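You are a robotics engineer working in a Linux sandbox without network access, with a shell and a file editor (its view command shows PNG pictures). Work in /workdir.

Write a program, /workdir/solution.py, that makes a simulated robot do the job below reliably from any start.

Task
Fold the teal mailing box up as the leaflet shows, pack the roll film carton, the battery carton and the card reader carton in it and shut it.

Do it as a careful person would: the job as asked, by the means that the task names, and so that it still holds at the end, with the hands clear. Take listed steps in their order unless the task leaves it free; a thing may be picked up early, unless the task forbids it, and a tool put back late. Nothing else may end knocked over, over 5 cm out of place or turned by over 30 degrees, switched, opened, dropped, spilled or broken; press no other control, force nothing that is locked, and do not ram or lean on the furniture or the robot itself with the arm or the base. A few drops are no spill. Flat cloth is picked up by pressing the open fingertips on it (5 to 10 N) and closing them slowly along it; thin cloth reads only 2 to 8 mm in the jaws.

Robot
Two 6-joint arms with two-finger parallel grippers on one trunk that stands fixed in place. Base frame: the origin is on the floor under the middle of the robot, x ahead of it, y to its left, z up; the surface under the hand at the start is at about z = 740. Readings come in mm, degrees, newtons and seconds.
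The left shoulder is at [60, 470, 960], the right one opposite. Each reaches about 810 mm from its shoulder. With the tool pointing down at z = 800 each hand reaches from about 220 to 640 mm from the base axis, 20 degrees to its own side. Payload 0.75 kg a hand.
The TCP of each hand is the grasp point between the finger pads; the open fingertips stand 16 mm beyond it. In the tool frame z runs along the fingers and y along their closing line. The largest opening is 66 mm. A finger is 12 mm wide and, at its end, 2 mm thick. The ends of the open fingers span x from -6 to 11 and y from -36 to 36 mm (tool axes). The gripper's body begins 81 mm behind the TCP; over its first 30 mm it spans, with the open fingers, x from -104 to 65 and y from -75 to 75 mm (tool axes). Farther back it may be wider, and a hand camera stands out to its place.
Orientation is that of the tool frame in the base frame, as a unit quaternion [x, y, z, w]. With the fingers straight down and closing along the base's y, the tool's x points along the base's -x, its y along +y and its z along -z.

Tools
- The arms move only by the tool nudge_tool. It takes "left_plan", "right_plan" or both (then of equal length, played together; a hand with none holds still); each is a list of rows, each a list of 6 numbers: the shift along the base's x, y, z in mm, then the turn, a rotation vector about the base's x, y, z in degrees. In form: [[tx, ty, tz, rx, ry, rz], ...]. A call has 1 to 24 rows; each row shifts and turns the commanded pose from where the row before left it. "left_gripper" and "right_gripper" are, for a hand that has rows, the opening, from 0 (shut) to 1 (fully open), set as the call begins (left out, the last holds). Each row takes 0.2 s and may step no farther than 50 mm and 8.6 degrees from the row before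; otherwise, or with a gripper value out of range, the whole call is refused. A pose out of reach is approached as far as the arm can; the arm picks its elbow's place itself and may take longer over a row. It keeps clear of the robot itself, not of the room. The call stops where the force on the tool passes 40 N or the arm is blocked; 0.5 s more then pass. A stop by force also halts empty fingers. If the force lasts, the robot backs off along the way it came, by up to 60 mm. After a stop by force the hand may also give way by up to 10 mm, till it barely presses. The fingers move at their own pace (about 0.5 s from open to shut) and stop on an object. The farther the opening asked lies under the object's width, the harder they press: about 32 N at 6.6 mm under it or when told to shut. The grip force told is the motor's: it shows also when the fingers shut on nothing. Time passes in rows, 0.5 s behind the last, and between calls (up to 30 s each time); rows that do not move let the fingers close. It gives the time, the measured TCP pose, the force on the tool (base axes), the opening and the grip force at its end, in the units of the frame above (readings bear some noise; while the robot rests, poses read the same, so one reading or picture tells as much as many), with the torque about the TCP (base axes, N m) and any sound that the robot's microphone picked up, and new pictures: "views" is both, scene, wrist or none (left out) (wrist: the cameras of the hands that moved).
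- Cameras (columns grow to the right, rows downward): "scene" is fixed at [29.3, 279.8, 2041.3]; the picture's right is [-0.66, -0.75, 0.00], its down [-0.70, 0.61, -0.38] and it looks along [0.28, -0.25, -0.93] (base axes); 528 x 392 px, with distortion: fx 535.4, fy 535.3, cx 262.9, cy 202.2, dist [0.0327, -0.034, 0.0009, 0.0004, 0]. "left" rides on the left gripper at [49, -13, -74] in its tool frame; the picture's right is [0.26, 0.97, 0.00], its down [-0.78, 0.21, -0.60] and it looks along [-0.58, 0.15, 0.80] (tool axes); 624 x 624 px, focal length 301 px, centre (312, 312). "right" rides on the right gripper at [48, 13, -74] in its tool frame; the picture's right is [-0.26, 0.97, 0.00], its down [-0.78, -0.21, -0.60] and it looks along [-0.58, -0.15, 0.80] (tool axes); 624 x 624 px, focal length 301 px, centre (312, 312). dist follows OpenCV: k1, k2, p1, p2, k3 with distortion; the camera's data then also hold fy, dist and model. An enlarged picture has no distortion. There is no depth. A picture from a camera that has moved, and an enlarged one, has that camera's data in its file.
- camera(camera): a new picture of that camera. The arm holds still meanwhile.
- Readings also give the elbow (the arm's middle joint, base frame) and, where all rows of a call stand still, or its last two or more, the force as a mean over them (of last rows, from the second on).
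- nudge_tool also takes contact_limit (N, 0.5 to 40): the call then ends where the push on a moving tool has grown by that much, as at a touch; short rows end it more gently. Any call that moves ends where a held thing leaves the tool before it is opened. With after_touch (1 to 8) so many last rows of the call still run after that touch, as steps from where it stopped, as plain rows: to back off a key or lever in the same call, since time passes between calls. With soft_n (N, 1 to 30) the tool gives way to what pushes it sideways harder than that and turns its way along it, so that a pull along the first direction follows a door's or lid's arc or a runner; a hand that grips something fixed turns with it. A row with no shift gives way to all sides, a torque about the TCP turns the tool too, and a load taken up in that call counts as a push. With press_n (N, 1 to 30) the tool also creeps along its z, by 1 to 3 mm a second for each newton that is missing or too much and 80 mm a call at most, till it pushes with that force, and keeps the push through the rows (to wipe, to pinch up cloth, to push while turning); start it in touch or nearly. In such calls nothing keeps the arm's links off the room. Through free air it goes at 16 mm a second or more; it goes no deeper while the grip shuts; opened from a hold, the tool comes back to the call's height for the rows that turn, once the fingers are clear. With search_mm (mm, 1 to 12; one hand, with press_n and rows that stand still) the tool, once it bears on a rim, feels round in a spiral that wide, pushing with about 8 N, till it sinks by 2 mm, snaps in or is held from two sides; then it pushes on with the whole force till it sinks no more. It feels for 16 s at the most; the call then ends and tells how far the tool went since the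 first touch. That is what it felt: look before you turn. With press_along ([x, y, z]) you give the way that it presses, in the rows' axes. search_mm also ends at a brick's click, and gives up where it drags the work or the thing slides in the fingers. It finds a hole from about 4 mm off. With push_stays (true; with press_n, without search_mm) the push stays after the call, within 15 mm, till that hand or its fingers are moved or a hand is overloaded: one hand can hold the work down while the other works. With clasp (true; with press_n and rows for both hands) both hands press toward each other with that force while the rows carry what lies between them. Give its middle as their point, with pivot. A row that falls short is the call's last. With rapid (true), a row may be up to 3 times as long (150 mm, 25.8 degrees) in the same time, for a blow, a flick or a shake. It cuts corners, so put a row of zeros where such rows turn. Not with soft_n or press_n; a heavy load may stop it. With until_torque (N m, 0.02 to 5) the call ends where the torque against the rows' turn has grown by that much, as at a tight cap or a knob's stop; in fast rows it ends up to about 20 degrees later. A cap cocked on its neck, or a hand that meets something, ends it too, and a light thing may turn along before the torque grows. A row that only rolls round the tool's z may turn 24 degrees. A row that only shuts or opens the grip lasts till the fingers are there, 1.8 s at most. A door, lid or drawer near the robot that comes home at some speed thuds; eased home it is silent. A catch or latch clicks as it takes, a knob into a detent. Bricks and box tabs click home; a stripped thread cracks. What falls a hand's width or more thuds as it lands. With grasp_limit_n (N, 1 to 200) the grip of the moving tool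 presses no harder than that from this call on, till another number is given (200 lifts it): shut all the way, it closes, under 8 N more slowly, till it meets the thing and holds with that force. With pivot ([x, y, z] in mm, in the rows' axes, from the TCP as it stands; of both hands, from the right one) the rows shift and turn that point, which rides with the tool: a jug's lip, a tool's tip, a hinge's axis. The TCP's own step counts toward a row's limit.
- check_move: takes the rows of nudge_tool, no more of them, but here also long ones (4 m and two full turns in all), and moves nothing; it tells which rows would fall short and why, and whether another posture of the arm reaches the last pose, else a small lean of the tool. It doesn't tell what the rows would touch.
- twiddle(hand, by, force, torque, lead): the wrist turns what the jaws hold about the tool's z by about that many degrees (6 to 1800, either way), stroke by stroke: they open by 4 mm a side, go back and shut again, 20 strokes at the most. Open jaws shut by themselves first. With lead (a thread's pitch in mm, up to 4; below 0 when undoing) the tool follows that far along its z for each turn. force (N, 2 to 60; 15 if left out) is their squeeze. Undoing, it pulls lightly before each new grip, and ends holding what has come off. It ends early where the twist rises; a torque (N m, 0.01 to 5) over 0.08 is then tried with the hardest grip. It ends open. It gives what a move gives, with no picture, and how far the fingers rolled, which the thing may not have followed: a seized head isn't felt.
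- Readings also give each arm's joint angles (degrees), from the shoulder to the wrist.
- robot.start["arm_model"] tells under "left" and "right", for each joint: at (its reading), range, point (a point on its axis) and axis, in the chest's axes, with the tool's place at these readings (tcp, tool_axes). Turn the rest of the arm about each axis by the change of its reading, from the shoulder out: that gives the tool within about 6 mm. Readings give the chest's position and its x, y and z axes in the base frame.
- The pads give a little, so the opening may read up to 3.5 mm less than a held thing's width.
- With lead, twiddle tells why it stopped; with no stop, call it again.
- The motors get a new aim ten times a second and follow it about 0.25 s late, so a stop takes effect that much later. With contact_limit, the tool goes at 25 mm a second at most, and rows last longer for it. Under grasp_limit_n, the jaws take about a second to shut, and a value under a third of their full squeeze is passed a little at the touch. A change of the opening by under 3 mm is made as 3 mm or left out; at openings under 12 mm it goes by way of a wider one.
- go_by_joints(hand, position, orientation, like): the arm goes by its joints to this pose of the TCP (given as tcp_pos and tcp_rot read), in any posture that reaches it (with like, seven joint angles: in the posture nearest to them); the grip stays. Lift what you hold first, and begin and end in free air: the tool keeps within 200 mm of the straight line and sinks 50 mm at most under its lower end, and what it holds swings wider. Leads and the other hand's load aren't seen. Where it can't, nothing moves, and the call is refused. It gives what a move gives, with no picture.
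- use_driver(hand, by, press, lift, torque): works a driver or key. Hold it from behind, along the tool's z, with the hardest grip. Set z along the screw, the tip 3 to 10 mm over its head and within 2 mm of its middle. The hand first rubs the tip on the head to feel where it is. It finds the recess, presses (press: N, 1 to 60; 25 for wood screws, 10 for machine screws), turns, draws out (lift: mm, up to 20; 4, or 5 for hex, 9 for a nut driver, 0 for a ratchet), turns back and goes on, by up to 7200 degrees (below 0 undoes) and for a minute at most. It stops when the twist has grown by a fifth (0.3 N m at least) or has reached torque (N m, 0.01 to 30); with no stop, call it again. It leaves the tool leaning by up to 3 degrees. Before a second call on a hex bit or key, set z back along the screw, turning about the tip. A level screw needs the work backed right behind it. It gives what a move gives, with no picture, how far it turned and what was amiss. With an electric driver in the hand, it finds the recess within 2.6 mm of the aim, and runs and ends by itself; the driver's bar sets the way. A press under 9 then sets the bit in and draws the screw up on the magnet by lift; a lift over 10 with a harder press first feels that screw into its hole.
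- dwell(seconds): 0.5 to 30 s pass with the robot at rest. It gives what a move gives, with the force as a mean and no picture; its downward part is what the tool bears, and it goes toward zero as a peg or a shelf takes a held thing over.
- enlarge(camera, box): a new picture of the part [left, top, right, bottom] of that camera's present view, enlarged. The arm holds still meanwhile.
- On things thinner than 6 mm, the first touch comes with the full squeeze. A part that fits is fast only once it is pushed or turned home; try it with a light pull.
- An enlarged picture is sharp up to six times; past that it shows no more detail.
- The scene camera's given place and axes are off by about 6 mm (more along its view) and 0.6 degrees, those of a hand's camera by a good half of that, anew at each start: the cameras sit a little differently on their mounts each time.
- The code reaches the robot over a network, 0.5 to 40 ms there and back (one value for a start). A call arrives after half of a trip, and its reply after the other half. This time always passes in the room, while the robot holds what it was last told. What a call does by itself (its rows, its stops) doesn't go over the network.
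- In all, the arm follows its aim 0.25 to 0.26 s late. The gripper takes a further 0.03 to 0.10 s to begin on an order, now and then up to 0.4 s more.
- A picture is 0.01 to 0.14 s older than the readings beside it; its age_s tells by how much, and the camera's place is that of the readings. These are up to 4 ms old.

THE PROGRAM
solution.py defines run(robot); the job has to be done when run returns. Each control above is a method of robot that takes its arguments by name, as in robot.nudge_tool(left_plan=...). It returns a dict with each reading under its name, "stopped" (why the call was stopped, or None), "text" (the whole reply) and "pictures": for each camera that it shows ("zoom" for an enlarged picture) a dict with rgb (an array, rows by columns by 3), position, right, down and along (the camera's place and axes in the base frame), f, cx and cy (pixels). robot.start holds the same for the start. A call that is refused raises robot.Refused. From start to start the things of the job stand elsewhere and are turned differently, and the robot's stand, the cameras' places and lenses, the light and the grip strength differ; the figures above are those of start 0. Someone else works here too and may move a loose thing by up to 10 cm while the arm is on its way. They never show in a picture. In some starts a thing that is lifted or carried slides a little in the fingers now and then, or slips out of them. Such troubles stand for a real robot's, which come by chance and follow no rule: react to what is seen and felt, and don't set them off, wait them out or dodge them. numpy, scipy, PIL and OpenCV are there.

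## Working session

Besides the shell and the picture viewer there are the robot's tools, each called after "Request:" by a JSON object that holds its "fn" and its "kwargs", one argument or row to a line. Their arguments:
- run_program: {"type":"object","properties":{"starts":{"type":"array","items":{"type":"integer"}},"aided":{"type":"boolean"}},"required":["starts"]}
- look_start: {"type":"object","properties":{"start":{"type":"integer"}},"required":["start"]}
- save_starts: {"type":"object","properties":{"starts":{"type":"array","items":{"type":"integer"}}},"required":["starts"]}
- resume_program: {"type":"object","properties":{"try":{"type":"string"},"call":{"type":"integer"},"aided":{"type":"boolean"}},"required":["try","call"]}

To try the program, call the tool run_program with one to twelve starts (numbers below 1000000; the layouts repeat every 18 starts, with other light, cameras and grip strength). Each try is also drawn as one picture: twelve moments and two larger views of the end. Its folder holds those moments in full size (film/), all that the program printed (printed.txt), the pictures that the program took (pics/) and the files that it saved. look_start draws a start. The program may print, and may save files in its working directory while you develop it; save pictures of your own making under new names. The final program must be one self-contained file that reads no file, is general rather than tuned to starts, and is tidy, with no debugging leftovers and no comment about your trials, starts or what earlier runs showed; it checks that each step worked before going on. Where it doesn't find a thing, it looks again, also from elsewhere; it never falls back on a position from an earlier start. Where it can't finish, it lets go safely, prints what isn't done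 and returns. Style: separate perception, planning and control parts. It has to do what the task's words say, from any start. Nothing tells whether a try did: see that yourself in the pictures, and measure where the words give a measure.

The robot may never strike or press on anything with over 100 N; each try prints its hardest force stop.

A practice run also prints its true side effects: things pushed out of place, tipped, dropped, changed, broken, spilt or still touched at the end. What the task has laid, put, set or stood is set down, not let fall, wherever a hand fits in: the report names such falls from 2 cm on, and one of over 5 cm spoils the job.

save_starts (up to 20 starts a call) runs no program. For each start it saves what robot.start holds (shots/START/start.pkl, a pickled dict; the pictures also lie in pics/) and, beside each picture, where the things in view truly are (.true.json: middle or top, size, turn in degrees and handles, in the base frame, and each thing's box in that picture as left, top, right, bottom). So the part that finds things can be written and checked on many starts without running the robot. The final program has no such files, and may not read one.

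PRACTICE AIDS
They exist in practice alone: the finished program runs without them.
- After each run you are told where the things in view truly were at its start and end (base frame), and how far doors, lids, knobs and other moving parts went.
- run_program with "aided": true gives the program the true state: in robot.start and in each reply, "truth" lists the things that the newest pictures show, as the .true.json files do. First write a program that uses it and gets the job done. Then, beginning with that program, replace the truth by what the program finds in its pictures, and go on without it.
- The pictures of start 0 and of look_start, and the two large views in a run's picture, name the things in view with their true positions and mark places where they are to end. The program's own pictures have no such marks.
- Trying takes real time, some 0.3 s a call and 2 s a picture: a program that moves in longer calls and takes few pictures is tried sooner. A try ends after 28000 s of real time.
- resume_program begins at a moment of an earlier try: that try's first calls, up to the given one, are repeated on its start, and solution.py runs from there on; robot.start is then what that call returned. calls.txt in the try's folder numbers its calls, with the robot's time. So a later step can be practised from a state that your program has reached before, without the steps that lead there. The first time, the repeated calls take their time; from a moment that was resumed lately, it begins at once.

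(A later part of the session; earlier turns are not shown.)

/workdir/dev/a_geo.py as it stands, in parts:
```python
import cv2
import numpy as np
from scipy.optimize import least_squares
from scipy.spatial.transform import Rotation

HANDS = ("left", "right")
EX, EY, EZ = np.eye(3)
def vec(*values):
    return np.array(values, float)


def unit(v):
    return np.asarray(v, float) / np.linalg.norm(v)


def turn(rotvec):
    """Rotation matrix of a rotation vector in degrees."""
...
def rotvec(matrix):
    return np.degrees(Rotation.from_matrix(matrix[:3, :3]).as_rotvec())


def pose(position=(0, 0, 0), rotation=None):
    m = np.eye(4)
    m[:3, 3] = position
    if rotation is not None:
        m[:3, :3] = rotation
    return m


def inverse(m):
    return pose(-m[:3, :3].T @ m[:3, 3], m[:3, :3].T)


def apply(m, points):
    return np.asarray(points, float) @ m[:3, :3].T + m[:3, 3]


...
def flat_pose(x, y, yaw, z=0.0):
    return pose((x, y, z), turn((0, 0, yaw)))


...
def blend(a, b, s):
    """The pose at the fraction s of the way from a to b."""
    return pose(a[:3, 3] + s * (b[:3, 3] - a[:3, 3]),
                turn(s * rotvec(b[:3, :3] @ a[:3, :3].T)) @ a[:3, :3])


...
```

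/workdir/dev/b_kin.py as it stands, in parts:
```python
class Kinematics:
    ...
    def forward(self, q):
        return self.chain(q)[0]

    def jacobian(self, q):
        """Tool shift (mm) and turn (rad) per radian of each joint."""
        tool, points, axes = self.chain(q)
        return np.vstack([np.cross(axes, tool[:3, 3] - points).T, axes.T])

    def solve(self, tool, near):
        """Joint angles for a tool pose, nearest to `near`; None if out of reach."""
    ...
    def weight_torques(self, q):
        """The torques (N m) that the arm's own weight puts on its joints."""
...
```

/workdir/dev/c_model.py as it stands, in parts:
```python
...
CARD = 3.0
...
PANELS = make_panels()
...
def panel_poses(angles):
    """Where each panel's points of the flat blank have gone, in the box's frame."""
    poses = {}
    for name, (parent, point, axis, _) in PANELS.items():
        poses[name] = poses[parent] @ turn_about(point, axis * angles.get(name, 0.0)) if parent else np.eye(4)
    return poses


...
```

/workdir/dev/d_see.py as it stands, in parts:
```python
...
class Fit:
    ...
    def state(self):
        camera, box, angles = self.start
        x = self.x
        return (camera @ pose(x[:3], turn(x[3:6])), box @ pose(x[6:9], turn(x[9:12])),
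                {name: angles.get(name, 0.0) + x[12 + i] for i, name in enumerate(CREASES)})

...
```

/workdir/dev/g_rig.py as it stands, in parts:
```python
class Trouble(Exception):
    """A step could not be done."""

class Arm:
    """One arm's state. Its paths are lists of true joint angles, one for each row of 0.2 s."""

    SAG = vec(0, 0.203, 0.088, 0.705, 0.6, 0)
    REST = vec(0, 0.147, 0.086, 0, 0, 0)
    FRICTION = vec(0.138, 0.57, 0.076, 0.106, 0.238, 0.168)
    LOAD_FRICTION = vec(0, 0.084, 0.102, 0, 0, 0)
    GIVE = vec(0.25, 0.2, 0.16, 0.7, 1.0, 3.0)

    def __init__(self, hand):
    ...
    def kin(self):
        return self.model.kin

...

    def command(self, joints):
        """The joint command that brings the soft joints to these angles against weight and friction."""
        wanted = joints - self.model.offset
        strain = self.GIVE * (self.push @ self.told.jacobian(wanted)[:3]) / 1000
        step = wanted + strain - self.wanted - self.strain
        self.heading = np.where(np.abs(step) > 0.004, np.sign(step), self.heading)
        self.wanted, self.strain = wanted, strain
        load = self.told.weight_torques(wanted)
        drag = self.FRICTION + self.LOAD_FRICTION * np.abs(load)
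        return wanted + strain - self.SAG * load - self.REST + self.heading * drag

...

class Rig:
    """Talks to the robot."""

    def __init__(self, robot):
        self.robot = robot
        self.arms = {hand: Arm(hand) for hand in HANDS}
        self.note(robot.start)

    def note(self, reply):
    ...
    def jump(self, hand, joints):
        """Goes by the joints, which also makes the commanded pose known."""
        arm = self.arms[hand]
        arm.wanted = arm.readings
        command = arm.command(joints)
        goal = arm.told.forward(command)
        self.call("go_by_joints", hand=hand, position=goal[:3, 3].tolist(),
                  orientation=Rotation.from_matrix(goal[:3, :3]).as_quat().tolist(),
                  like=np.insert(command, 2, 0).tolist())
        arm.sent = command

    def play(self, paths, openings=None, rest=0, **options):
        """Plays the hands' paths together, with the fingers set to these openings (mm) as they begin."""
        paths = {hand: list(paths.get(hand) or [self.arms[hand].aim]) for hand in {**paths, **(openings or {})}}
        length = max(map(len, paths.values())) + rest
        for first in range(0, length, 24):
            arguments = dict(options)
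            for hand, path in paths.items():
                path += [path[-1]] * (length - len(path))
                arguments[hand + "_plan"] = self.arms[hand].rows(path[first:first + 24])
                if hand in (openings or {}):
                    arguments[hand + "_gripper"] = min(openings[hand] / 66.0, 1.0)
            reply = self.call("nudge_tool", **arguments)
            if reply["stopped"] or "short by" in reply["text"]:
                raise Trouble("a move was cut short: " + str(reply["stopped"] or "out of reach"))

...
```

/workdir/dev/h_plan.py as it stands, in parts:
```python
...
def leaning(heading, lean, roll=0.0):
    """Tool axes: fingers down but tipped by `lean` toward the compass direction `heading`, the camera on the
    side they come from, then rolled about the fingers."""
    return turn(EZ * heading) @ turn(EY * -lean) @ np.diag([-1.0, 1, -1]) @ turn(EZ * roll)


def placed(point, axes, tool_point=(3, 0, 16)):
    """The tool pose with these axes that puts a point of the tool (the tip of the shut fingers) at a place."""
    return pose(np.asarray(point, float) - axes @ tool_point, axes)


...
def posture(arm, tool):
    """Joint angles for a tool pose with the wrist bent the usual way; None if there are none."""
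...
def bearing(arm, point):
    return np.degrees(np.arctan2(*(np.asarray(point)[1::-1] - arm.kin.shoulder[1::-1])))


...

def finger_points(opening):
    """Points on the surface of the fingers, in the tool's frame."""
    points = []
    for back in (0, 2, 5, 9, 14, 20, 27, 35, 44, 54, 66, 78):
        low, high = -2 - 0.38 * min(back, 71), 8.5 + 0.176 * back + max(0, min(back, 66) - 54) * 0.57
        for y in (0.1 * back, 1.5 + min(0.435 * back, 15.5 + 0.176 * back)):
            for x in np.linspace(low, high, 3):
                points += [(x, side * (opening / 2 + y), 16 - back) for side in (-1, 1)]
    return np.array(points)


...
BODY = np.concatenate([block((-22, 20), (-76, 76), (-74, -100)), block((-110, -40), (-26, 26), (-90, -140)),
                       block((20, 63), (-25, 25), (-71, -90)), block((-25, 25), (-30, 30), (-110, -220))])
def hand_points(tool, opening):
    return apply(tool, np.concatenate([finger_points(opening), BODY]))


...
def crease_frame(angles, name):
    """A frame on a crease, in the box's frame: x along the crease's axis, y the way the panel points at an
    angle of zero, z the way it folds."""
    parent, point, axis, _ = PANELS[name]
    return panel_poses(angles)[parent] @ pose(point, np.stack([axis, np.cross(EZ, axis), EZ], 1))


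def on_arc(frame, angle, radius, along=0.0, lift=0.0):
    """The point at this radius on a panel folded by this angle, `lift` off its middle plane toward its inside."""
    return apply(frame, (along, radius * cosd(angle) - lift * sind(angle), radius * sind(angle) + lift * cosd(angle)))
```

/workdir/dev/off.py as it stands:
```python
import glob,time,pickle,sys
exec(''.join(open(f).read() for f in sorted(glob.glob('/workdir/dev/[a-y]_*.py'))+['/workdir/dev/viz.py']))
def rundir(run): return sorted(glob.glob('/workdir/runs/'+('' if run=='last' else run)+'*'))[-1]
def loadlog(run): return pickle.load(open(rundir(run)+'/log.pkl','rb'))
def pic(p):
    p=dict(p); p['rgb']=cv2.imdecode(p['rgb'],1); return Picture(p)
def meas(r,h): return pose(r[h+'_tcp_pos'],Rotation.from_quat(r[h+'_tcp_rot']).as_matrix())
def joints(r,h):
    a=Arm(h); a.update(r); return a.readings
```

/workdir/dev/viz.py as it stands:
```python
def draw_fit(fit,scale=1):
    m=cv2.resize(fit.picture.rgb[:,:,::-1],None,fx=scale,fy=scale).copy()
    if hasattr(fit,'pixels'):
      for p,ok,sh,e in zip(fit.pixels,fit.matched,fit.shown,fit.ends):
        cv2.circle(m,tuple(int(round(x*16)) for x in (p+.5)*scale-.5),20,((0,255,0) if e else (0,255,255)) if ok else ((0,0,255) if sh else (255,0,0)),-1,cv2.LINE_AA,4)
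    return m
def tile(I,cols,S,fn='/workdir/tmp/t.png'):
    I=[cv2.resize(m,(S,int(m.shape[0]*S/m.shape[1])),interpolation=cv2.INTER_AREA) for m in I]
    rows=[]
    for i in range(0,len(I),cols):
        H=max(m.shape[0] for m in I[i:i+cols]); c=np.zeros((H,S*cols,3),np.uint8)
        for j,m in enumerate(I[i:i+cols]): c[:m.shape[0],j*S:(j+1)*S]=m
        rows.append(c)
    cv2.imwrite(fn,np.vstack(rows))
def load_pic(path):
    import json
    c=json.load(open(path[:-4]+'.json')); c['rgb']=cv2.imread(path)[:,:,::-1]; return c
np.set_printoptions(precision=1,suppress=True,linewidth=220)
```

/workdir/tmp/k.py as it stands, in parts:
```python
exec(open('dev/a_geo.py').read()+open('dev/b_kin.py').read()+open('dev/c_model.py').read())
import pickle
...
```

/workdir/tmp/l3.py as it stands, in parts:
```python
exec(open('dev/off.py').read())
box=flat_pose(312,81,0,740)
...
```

View /workdir/tmp/t.png

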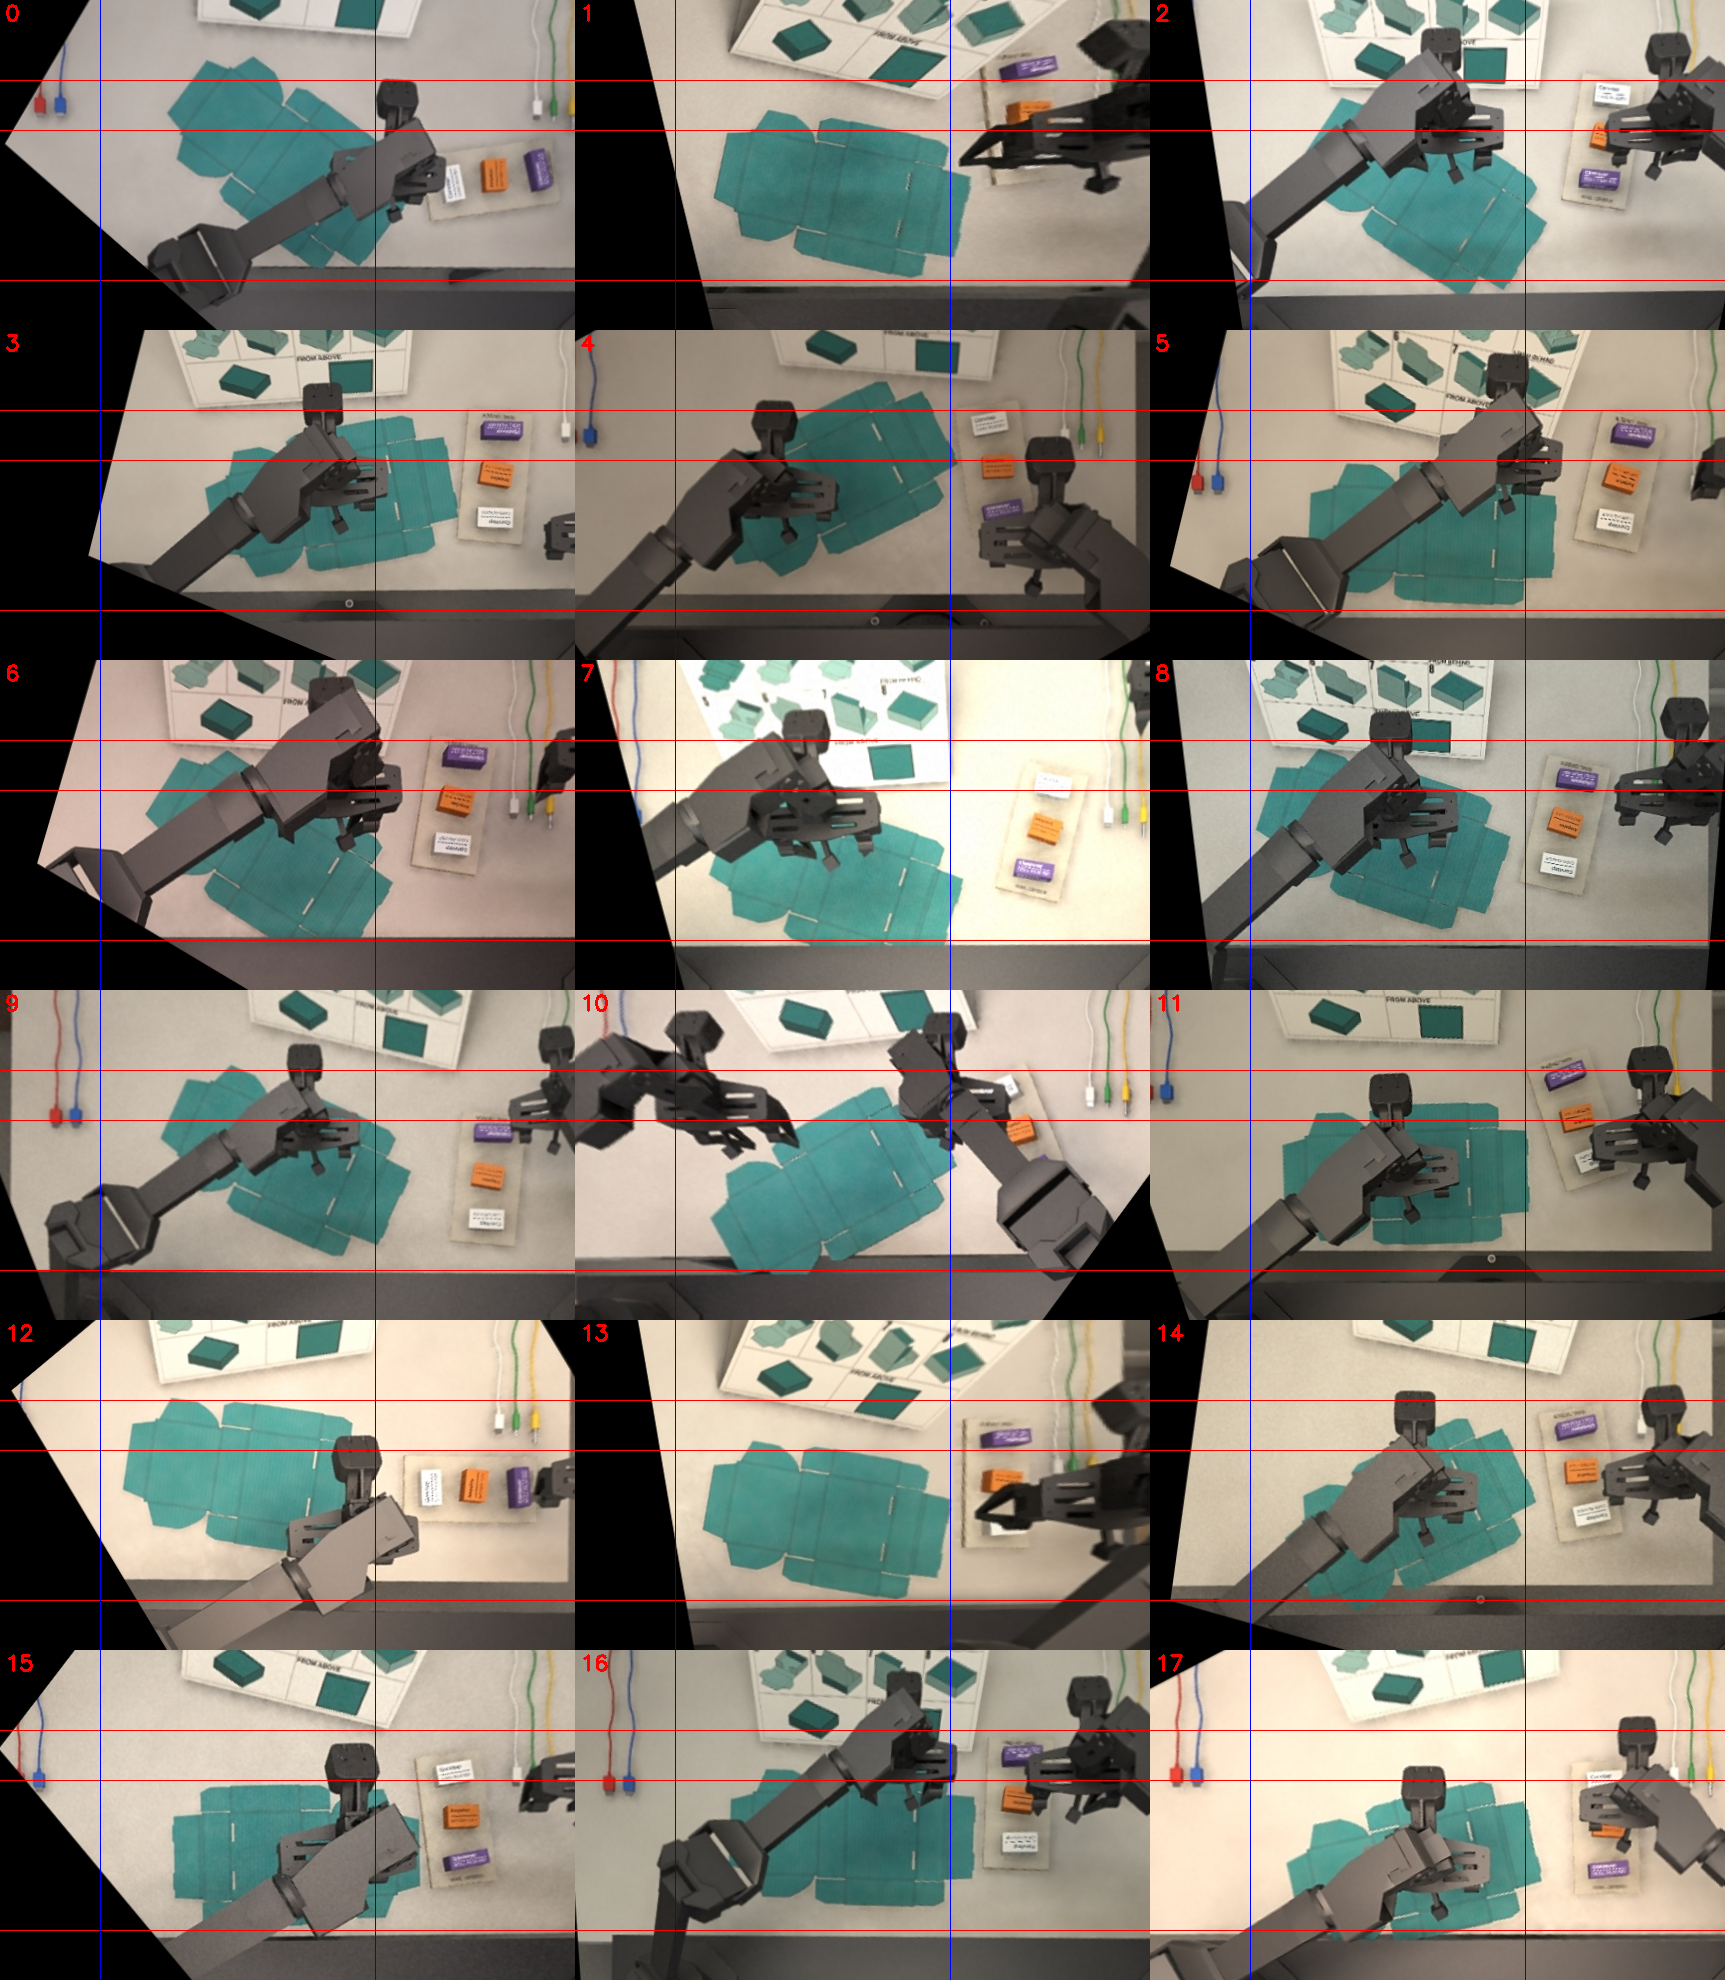

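```bash
cd /workdir
python3 - <<'E'
s=open('dev/g_rig.py').read()
a=s.index('    def command(self'); b=s.index('class Rig:')
s=s[:a]+'''    def command(self, joints, push):
        """The joint command that brings the soft joints to these angles, against weight and friction,
        while the tool pushes with this force."""
        wanted = joints - self.model.offset
        strain = self.GIVE * (push @ self.told.jacobian(wanted)[:3]) / 1000
        step = wanted + strain - self.wanted - self.strain
        self.heading = np.where(np.abs(step) > 0.004, np.sign(step), self.heading)
        self.wanted, self.strain, self.push = wanted, strain, push
        load = self.told.weight_torques(wanted)
        drag = self.FRICTION + self.LOAD_FRICTION * np.abs(load)
        return wanted + strain - self.SAG * load - self.REST + self.heading * drag

    def rows(self, path):
        rows = []
        for joints, push in path:
            command = self.command(joints, push)
            a, b = self.told.forward(self.sent), self.told.forward(command)
            row = np.r_[b[:3, 3] - a[:3, 3], rotvec(b[:3, :3] @ a[:3, :3].T)]
            excess = max(np.linalg.norm(row[:3]) / 49.5, np.linalg.norm(row[3:]) / 8.5)
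            if excess > 1:
                row /= excess
                command = self.told.solve(pose(a[:3, 3] + row[:3], turn(row[3:]) @ a[:3, :3]), command)
            rows.append(row.tolist())
            self.sent = command
        return rows

    def line(self, marks, start=None):
        """A path along straight lines through these marks."""
        q, push = start or (self.aim, self.push)
        a, path = self.kin.forward(q), []
        for mark in marks:
            b = mark.tool
            steps = max(np.linalg.norm(b[:3, 3] - a[:3, 3]) / (0.2 * mark.speed), np.linalg.norm(mark.push - push) / 13,
                        np.linalg.norm(rotvec(b[:3, :3] @ a[:3, :3].T)) / min(6.0, 2.0 + 0.04 * mark.speed), 0.5)
            steps = int(np.ceil(steps - 0.05))
            for s in np.arange(1, steps + 1) / steps:
                q = self.kin.solve(blend(a, b, s), q)
                if self.kin.margin(q) < 1:
                    raise Trouble(f"the {self.hand} hand can't reach {b[:3, 3].round()}")
                path.append((q, push + s * (mark.push - push)))
            a, push = b, mark.push
        return path

    def swing(self, goal, start=None):
        """A path that is straight in the joints."""
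        start = self.aim if start is None else start
        poses = [self.kin.forward(start + s * (goal - start)) for s in np.linspace(0, 1, 13)]
        steps = max(max(np.linalg.norm(b[:3, 3] - a[:3, 3]) / 36, np.linalg.norm(rotvec(b @ inverse(a))) / 7)
                    for a, b in zip(poses, poses[1:])) * 12
        steps = int(max(steps, np.abs(goal - start).max() / 10)) + 1
        return [(start + (goal - start) * (i + 1) / steps, NO_PUSH) for i in range(steps)]


'''+s[b:]
s=s.replace("command = arm.command(joints)","command = arm.command(joints, NO_PUSH)")
s=s.replace("[self.arms[hand].aim])","[(self.arms[hand].aim, self.arms[hand].push)])")
s=s.replace('''"""One arm's state. Its paths are lists of true joint angles, one for each row of 0.2 s."""''','''"""One arm's state. Its paths list, for each row of 0.2 s, the true joint angles and the tool's push."""''')
s=s.replace('''class Arm:''','''NO_PUSH = np.zeros(3)


class Mark:
    """A pose that the tool is to pass, the force (N) it is to push with there, and the speed (mm/s) of the way."""

    def __init__(self, tool, push=NO_PUSH, speed=150.0):
        self.tool, self.push, self.speed = tool, np.asarray(push, float), speed

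    def seen_from(self, frame):
        return Mark(frame @ self.tool, frame[:3, :3] @ self.push, self.speed)


class Arm:''',1)
open('dev/g_rig.py','w').write(s)

s=open('dev/h_plan.py').read()
s=s.replace('def finger_points(opening):','@lru_cache\ndef finger_points(opening):')
s+='''

def lowest_tip(axes, opening=0.0, side=1):
    """The point of a finger's end that touches a level surface first."""
    slope = axes[2, 0]
    return vec(3.25 if abs(slope) < 0.03 else -2 if slope > 0 else 8.5, side * opening / 2, 16)


class Room:
    """What a hand has to keep clear of."""

    PLATE = vec(178, 0, 845)
    FAR, FAR_SLOPE = 490.0, 0.5
    RIGHT, RIGHT_HEIGHT = -60.0, 42.0

    def __init__(self, box, angles):
        self.table = box[2, 3]
        self.cards = [(inverse(box @ m), np.r_[PANELS[name][3].min(0), 0], np.r_[PANELS[name][3].max(0), CARD])
                      for name, m in panel_poses(angles).items()]

    def to_card(self, points):
        nearest = np.inf
        for back, low, high in self.cards:
            p = apply(back, points)
            nearest = min(nearest, np.linalg.norm(np.maximum(np.maximum(low - p, p - high), 0), axis=1).min())
        return nearest

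    def clearance(self, tools, opening, working=True):
        """The least distance (mm) of a hand at these poses. Working fingers may touch the table and the card."""
        fingers, body = (np.concatenate([apply(tool, part) for tool in tools]) for part in (finger_points(opening), BODY))
        x, y, z = np.concatenate([fingers, body]).T
        free = body if working else np.concatenate([fingers, body])
        height = z - self.table
        return min(np.maximum(x - self.PLATE[0], z - self.PLATE[2]).min(),
                   np.maximum(self.FAR + self.FAR_SLOPE * height - x, self.RIGHT - y).min(),
                   np.maximum(y - self.RIGHT, height - self.RIGHT_HEIGHT).min() if not working else np.inf,
                   free[:, 2].min() - self.table, self.to_card(free) - 4)


def slack(arm, tools):
    """How many degrees the arm keeps from its joints' ends, from a stretched elbow and from a straight wrist."""
    q, least = posture(arm, tools[0]), np.inf
    for tool in tools:
        q = None if q is None else arm.kin.solve(tool, q)
        if q is None:
            return -99.0
        least = min(least, arm.kin.margin(q) - 3, q[2] - 27, q[4] - 10, 110 - abs(q[3]))
    return least


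def gap(tools, opening, other_tools, other_opening):
    """The least distance between two hands, each anywhere among its poses."""
    tree = cKDTree(np.concatenate([hand_points(tool, other_opening) for tool in other_tools]))
    points = np.concatenate([hand_points(tool, opening) for tool in tools])
    return min(tree.query(points, distance_upper_bound=60)[0].min(), 60.0)


class Stroke:
    """A way for one hand to do something: an opening (mm) and named runs of marks in the box's frame.
    `cost` tells how much less it is liked than others."""

    def __init__(self, opening, cost=0.0, **runs):
        self.opening, self.cost, self.runs = opening, cost, runs

    def marks(self, box, *names):
        return [mark.seen_from(box) for name in names or self.runs for mark in self.runs[name]]

    def tools(self, box):
        kept = []
        for mark in self.marks(box):
            if all(np.abs(mark.tool - tool).max() > 14 or np.abs(mark.tool - tool)[:3, :3].max() > 0.15 for tool in kept):
                kept.append(mark.tool)
        return kept


ENOUGH = 16.0


def rated(arm, strokes, box, room, keep=12):
    """The best of these strokes, each with the least of its margins."""
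    found = []
    for stroke in strokes:
        tools = stroke.tools(box)
        margin = min(slack(arm, tools), ENOUGH)
        if margin > 0:
            margin = min(margin, room.clearance(tools, stroke.opening))
        if margin > 0:
            found.append((margin, stroke))
    return sorted(found, key=lambda pair: pair[1].cost - pair[0])[:keep]


def best_pair(first, second, box):
    """Of two hands' rated strokes, the two that go together best, and their worth."""
    best = -np.inf, None, None
    for (margin_a, a), (margin_b, b) in sorted(product(first, second), key=lambda pair: sum(
            stroke.cost for _, stroke in pair) - min(margin for margin, _ in pair)):
        if min(margin_a, margin_b) - a.cost - b.cost <= best[0]:
            break
        margin = min(margin_a, margin_b, gap(a.tools(box), a.opening, b.tools(box), b.opening) - 12)
        if margin > 0 and margin - a.cost - b.cost > best[0]:
            best = margin - a.cost - b.cost, a, b
    return best


def route(arm, goal, opening, room, other):
    """A clear path in free air from where the arm is aimed to a tool pose, which it comes down on."""
    end = posture(arm, goal)
    if end is None:
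        raise Trouble(f"the {arm.hand} hand can't reach {goal[:3, 3].round()}")
    width, best = max(opening, round(arm.opening)), (-np.inf, None)
    for back, height in product((0, 50, 110, 200), (50, 100, 150, 220, 290)):
        over = []
        for tool in (arm.aimed_tool, goal):
            rise = pose((0, 0, max(room.table + height - apply(tool, (3, 0, 16))[2], 0))) @ tool
            over.append([rise, pose(back * unit(vec(0, -arm.kin.sign, 0))) @ rise])
        try:
            up = arm.line([Mark(tool) for tool in over[0]], (arm.aim, NO_PUSH))
            down = arm.line([Mark(tool) for tool in over[1]], (end, NO_PUSH))[::-1]
        except Trouble:
            continue
        across = arm.swing(down[0][0], up[-1][0])
        tools = [arm.kin.forward(q) for q, _ in across]
        margin = min(room.clearance(tools, width, working=False) - 4, gap(tools, width, [other.tool], 66) - 8,
                     min(q[4] for q, _ in up + down) - 6, 12)
        if margin > best[0]:
            best = margin, up + across + down[1:] + [(end, NO_PUSH)]
        if margin >= 12:
            break
    if best[0] < -2:
        raise Trouble(f"the {arm.hand} hand finds no clear way")
    return [step for step, before in zip(best[1], [None] + best[1])
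            if before is None or np.abs(step[0] - before[0]).max() > 1e-3]


def holds(arm, box, spots, force):
    """Strokes that press the shut fingers on the card at one of these spots."""
    for (rank, spot), swing, lean, roll in product(enumerate(spots), (0, 25), (0, 10, 20, 28, 36, 44, 52), (90, -90, 0, 180)):
        heading = bearing(arm, apply(box, (*spot, 0))) + swing * arm.kin.sign
        axes = box[:3, :3].T @ leaning(heading, lean, roll)
        at = [placed((*spot, z), axes, lowest_tip(axes)) for z in (CARD + 12, CARD - 1)]
        yield Stroke(0, 1.5 * rank + lean / 20, press=[Mark(at[0]), Mark(at[1], speed=40), Mark(at[1], -force * EZ)])


def scoop_axes(frame, lean, side, tilt=11):
    """The open jaws across a crease, with the inner face of the outer finger as a ramp."""
    return frame[:3, :3] @ turn(EX * -tilt) @ turn(EY * lean) @ np.diag([-side, side, -1.0])


def scoops(angles, name, length, places, deepest):
    """Strokes that fold a panel up from the table. `pry` lifts its edge by friction, which leaves a small gap;
    `scoop` gets a finger under the edge; `fold` presses the crease and lets it come back."""
    frame = crease_frame(angles, name)
    outward, opening = frame[:3, 1], 44
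    for (rank, along), lean, side in product(enumerate(places), (0, 12, -12, 25, -25), (1, -1)):
        axes = scoop_axes(frame, lean, side)

        def at(angle, radius, lift=-CARD / 2):
            return placed(on_arc(frame, angle, radius, along, lift), axes, lowest_tip(axes, opening, side))

        def squeeze(angle, force):
            return on_arc(frame, angle, 0) - on_arc(frame, angle, force)

        down = [Mark(at(0, length + 7, 12)), Mark(at(0, length + 4, -2.5), speed=50),
                Mark(at(0, length, -2.5), -5 * EZ), Mark(at(0, length, -2.5), -5 * EZ - 12 * outward)]
        down.append(down[-1])
        grip = length - 10
        yield Stroke(opening, 1.5 * rank + (abs(lean) < 5),
                     pry=down + [Mark(at(a, length), -9 * outward) for a in (4, 8, 12, 16, 20, 24)]
                     + [Mark(at(24, length + 12), speed=100)],
                     scoop=down + [Mark(at(a, length), -8 * outward) for a in (5, 10, 16, 23, 30, 37)],
                     fold=[Mark(at(a, length), squeeze(a, 8)) for a in (48, 60)]
                     + [Mark(at(a, grip)) for a in np.arange(72, deepest + 1, 11)],
                     ease=[Mark(at(a, grip)) for a in np.arange(deepest - 18, 35, -18)])


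def ear_pushes(angles, name):
    """Strokes that swing an ear round its crease, far enough to stay, and let it come back."""
    frame = crease_frame(angles, name)
    height = 34 * np.sign(frame[2, 0]) - 0 * frame[0, 3]
    origin = frame[:3, 0] @ (frame[:3, 3] - panel_poses(angles)[PANELS[name][0]][:3, :3] @ (0, 0, 0))
    return frame, height, origin
'''
s=s[:s.index('def ear_pushes')]+'''def ear_pushes(arm, box, angles, name):
    """Strokes that swing an ear round its crease, far enough to stay, and let it come back."""
    frame = crease_frame(angles, name)
    root = PANELS[PANELS[name][0]][1][0] * PANELS[name][2][0]
    along = root + 33 * np.sign(root)
    for swing, lean, roll in product((0, 25), (0, 10, 20, 30), range(0, 360, 45)):
        heading = bearing(arm, apply(box, on_arc(frame, 0, 0, along))) + swing * arm.kin.sign
        axes = box[:3, :3].T @ leaning(heading, lean, roll)

        def at(angle, lift=-4.0):
            return Mark(placed(on_arc(frame, angle, 40, along, lift), axes), speed=80)

        yield Stroke(0, lean / 10, fold=[at(0, -24)] + [at(a) for a in range(0, 151, 15)],
                     ease=[at(a) for a in range(125, 40, -20)])
'''
open('dev/h_plan.py','w').write(s)
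s=open('dev/a_geo.py').read()
s=s.replace("import cv2\n","from functools import lru_cache\nfrom itertools import product\n\nimport cv2\n").replace("from scipy.spatial.transform","from scipy.spatial import cKDTree\nfrom scipy.spatial.transform")
open('dev/a_geo.py','w').write(s)
E
cat > tmp/l4.py <<'E'
exec(open('dev/off.py').read())
A={h:Arm(h) for h in HANDS}
def desc(h,s,box):
    t=s.tools(box); z=t[0][:3,2]; return f"{h} tip {apply(inverse(box)@t[0],(3,0,16)).round()} z {z.round(2)} x {t[0][:3,0].round(1)} q {posture(A[h],t[0]).round()} slack {slack(A[h],t):.0f}"
def test(title,box,angles,work,spots,force=25,hands=HANDS):
    t0=time.time(); room=Room(box,angles)
    for h in hands:
        o=HANDS[1-HANDS.index(h)]
        W=rated(A[h],work(A[h]),box,room); H=rated(A[o],holds(A[o],box,spots,force),box,room,40)
        w,a,b=best_pair(W,H,box)
        print(title,h,len(W),len(H),'worth %.1f'%w,'%.1fs'%(time.time()-t0))
        if a: print('   ',desc(h,a,box),'clear %.0f'%room.clearance(a.tools(box),a.opening),'gap %.0f'%gap(a.tools(box),a.opening,b.tools(box),0)); print('   ',desc(o,b,box))
if __name__=='__main__':
    test('sideR',flat_pose(315,175,0,740),{},lambda a:scoops({},'sideR',53.3,(0,-25,25,-45,45),150),[(0,-45),(0,45)])
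    an=dict(sideR=68)
    test('sideL',flat_pose(385,175,0,740),an,lambda a:scoops(an,'sideL',53.3,(0,-25,25,-45,45),150),[(0,-45),(0,45)])
    an=dict(sideR=68,sideL=68); box=flat_pose(370,175,0,740)
    for e in ('earFL','earFR','earBL','earBR'):
        test(e,box,an,lambda a:ear_pushes(a,box,an,e),[(0,-45),(0,45),(0,-100),(0,100),(0,-150),(0,160)],hands=('left',))
        print(next(ear_pushes(A['left'],box,an,e)).marks(np.eye(4))[1].tool[:3,3])
E
python3 tmp/l4.py
```

```text
sideR left 0 26 worth -inf 0.3s
sideR right 0 40 worth -inf 0.4s
sideL left 0 18 worth -inf 0.2s
sideL right 0 40 worth -inf 0.4s
earFL left 12 40 worth -3.2 1.5s
    left tip [-121. -108.   23.] z [ 0.  -0.2 -1. ] x [ 1.   0.1 -0. ] q [  64.   30.  106.    6.   35. -116.] slack 24 clear 18 gap 17
    right tip [   0. -150.   15.] z [ 0.1  0.5 -0.9] x [-1.   0.1 -0. ] q [53. 46. 81. 27. 31. 39.] slack 21
[-101.1 -110.9   46.6]
earFR left 12 40 worth -10.3 1.5s
    left tip [ 121. -108.   23.] z [ 0.2 -0.5 -0.9] x [ 0.9  0.4 -0. ] q [  38.   45.   83.   29.   29. -141.] slack 12 clear 5 gap 12
    right tip [   1. -146.   17.] z [ 0.1  0.5 -0.9] x [0.1 0.9 0.5] q [ 53.  46.  81.  27.  31. 130.] slack 21
[ 104.8 -110.3   46.6]
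earBL left 12 40 worth 11.6 0.3s
    left tip [-121.  108.   23.] z [ 0.  0. -1.] x [ 1. -0.  0.] q [  45.   12.  140.    0.   29. -137.] slack 19 clear 24 gap 53
    right tip [   0. -100.   15.] z [ 0.2  0.4 -0.9] x [-0.9  0.5 -0. ] q [60. 51. 71.  0. 30. 89.] slack 16
[-100.5  106.1   46.6]
earBR left 12 40 worth 4.8 0.3s
    left tip [121. 108.  23.] z [ 0.3 -0.2 -0.9] x [-0.2  0.9 -0.2] q [ 23.  30. 109.   6.  22. -56.] slack 10 clear 9 gap 28
    right tip [  0. -45.  15.] z [ 0.3  0.5 -0.8] x [-0.9  0.5 -0. ] q [62. 57. 61.  0. 26. 89.] slack 10
[105.2 106.8  46.6]
```

```bash
cd /workdir; ls dev tmp runs; wc -l dev/*.py; cat mk.sh
```

```text
dev:
a_geo.py
b_kin.py
c_model.py
d_see.py
e1.py
e2.py
e3.py
e4.py
e5.py
e_find.py
g_rig.py
h_plan.py
i_job.py
lib0.py
lib1.py
off.py
viz.py
x.py
z_dev.py

runs:
002_start0
003_start5
004_start3
004_start5
005_start5
006_start5
007_start5
008_start5
009_start5
010_start5
011_start5
012_start5

tmp:
a.png
a2.py
a3.py
a4.py
a5.py
a6.py
a7.py
a8.py
b.png
c.png
cal.pkl
f1.py
fk0.py
k.py
k2.py
l1.py
l2.py
l3.py
l4.py
mos.png
rect.py
scenes0.png
scenes1.png
t.png
t1.py
   82 dev/a_geo.py
   70 dev/b_kin.py
   80 dev/c_model.py
  196 dev/d_see.py
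   25 dev/e1.py
   32 dev/e2.py
   30 dev/e3.py
   36 dev/e4.py
   12 dev/e5.py
   90 dev/e_find.py
  172 dev/g_rig.py
  285 dev/h_plan.py
   61 dev/i_job.py
   63 dev/lib0.py
   73 dev/lib1.py
    9 dev/off.py
   18 dev/viz.py
   37 dev/x.py
   51 dev/z_dev.py
 1422 total
#!/bin/bash
# usage: mk.sh main.py [checkpoint.pkl]
cd /workdir/dev; cat [a-y]_*.py viz.py z_dev.py x.py "$1" > ../solution.py
if [ -n "$2" ]; then echo "BLOB='$(base64 -w0 /workdir/runs/$2)'" >> ../solution.py; python3 -c "
import pickle;print('resume at call',pickle.load(open('/workdir/runs/$2','rb'))[0])"; fi
python3 -m py_compile ../solution.py
```

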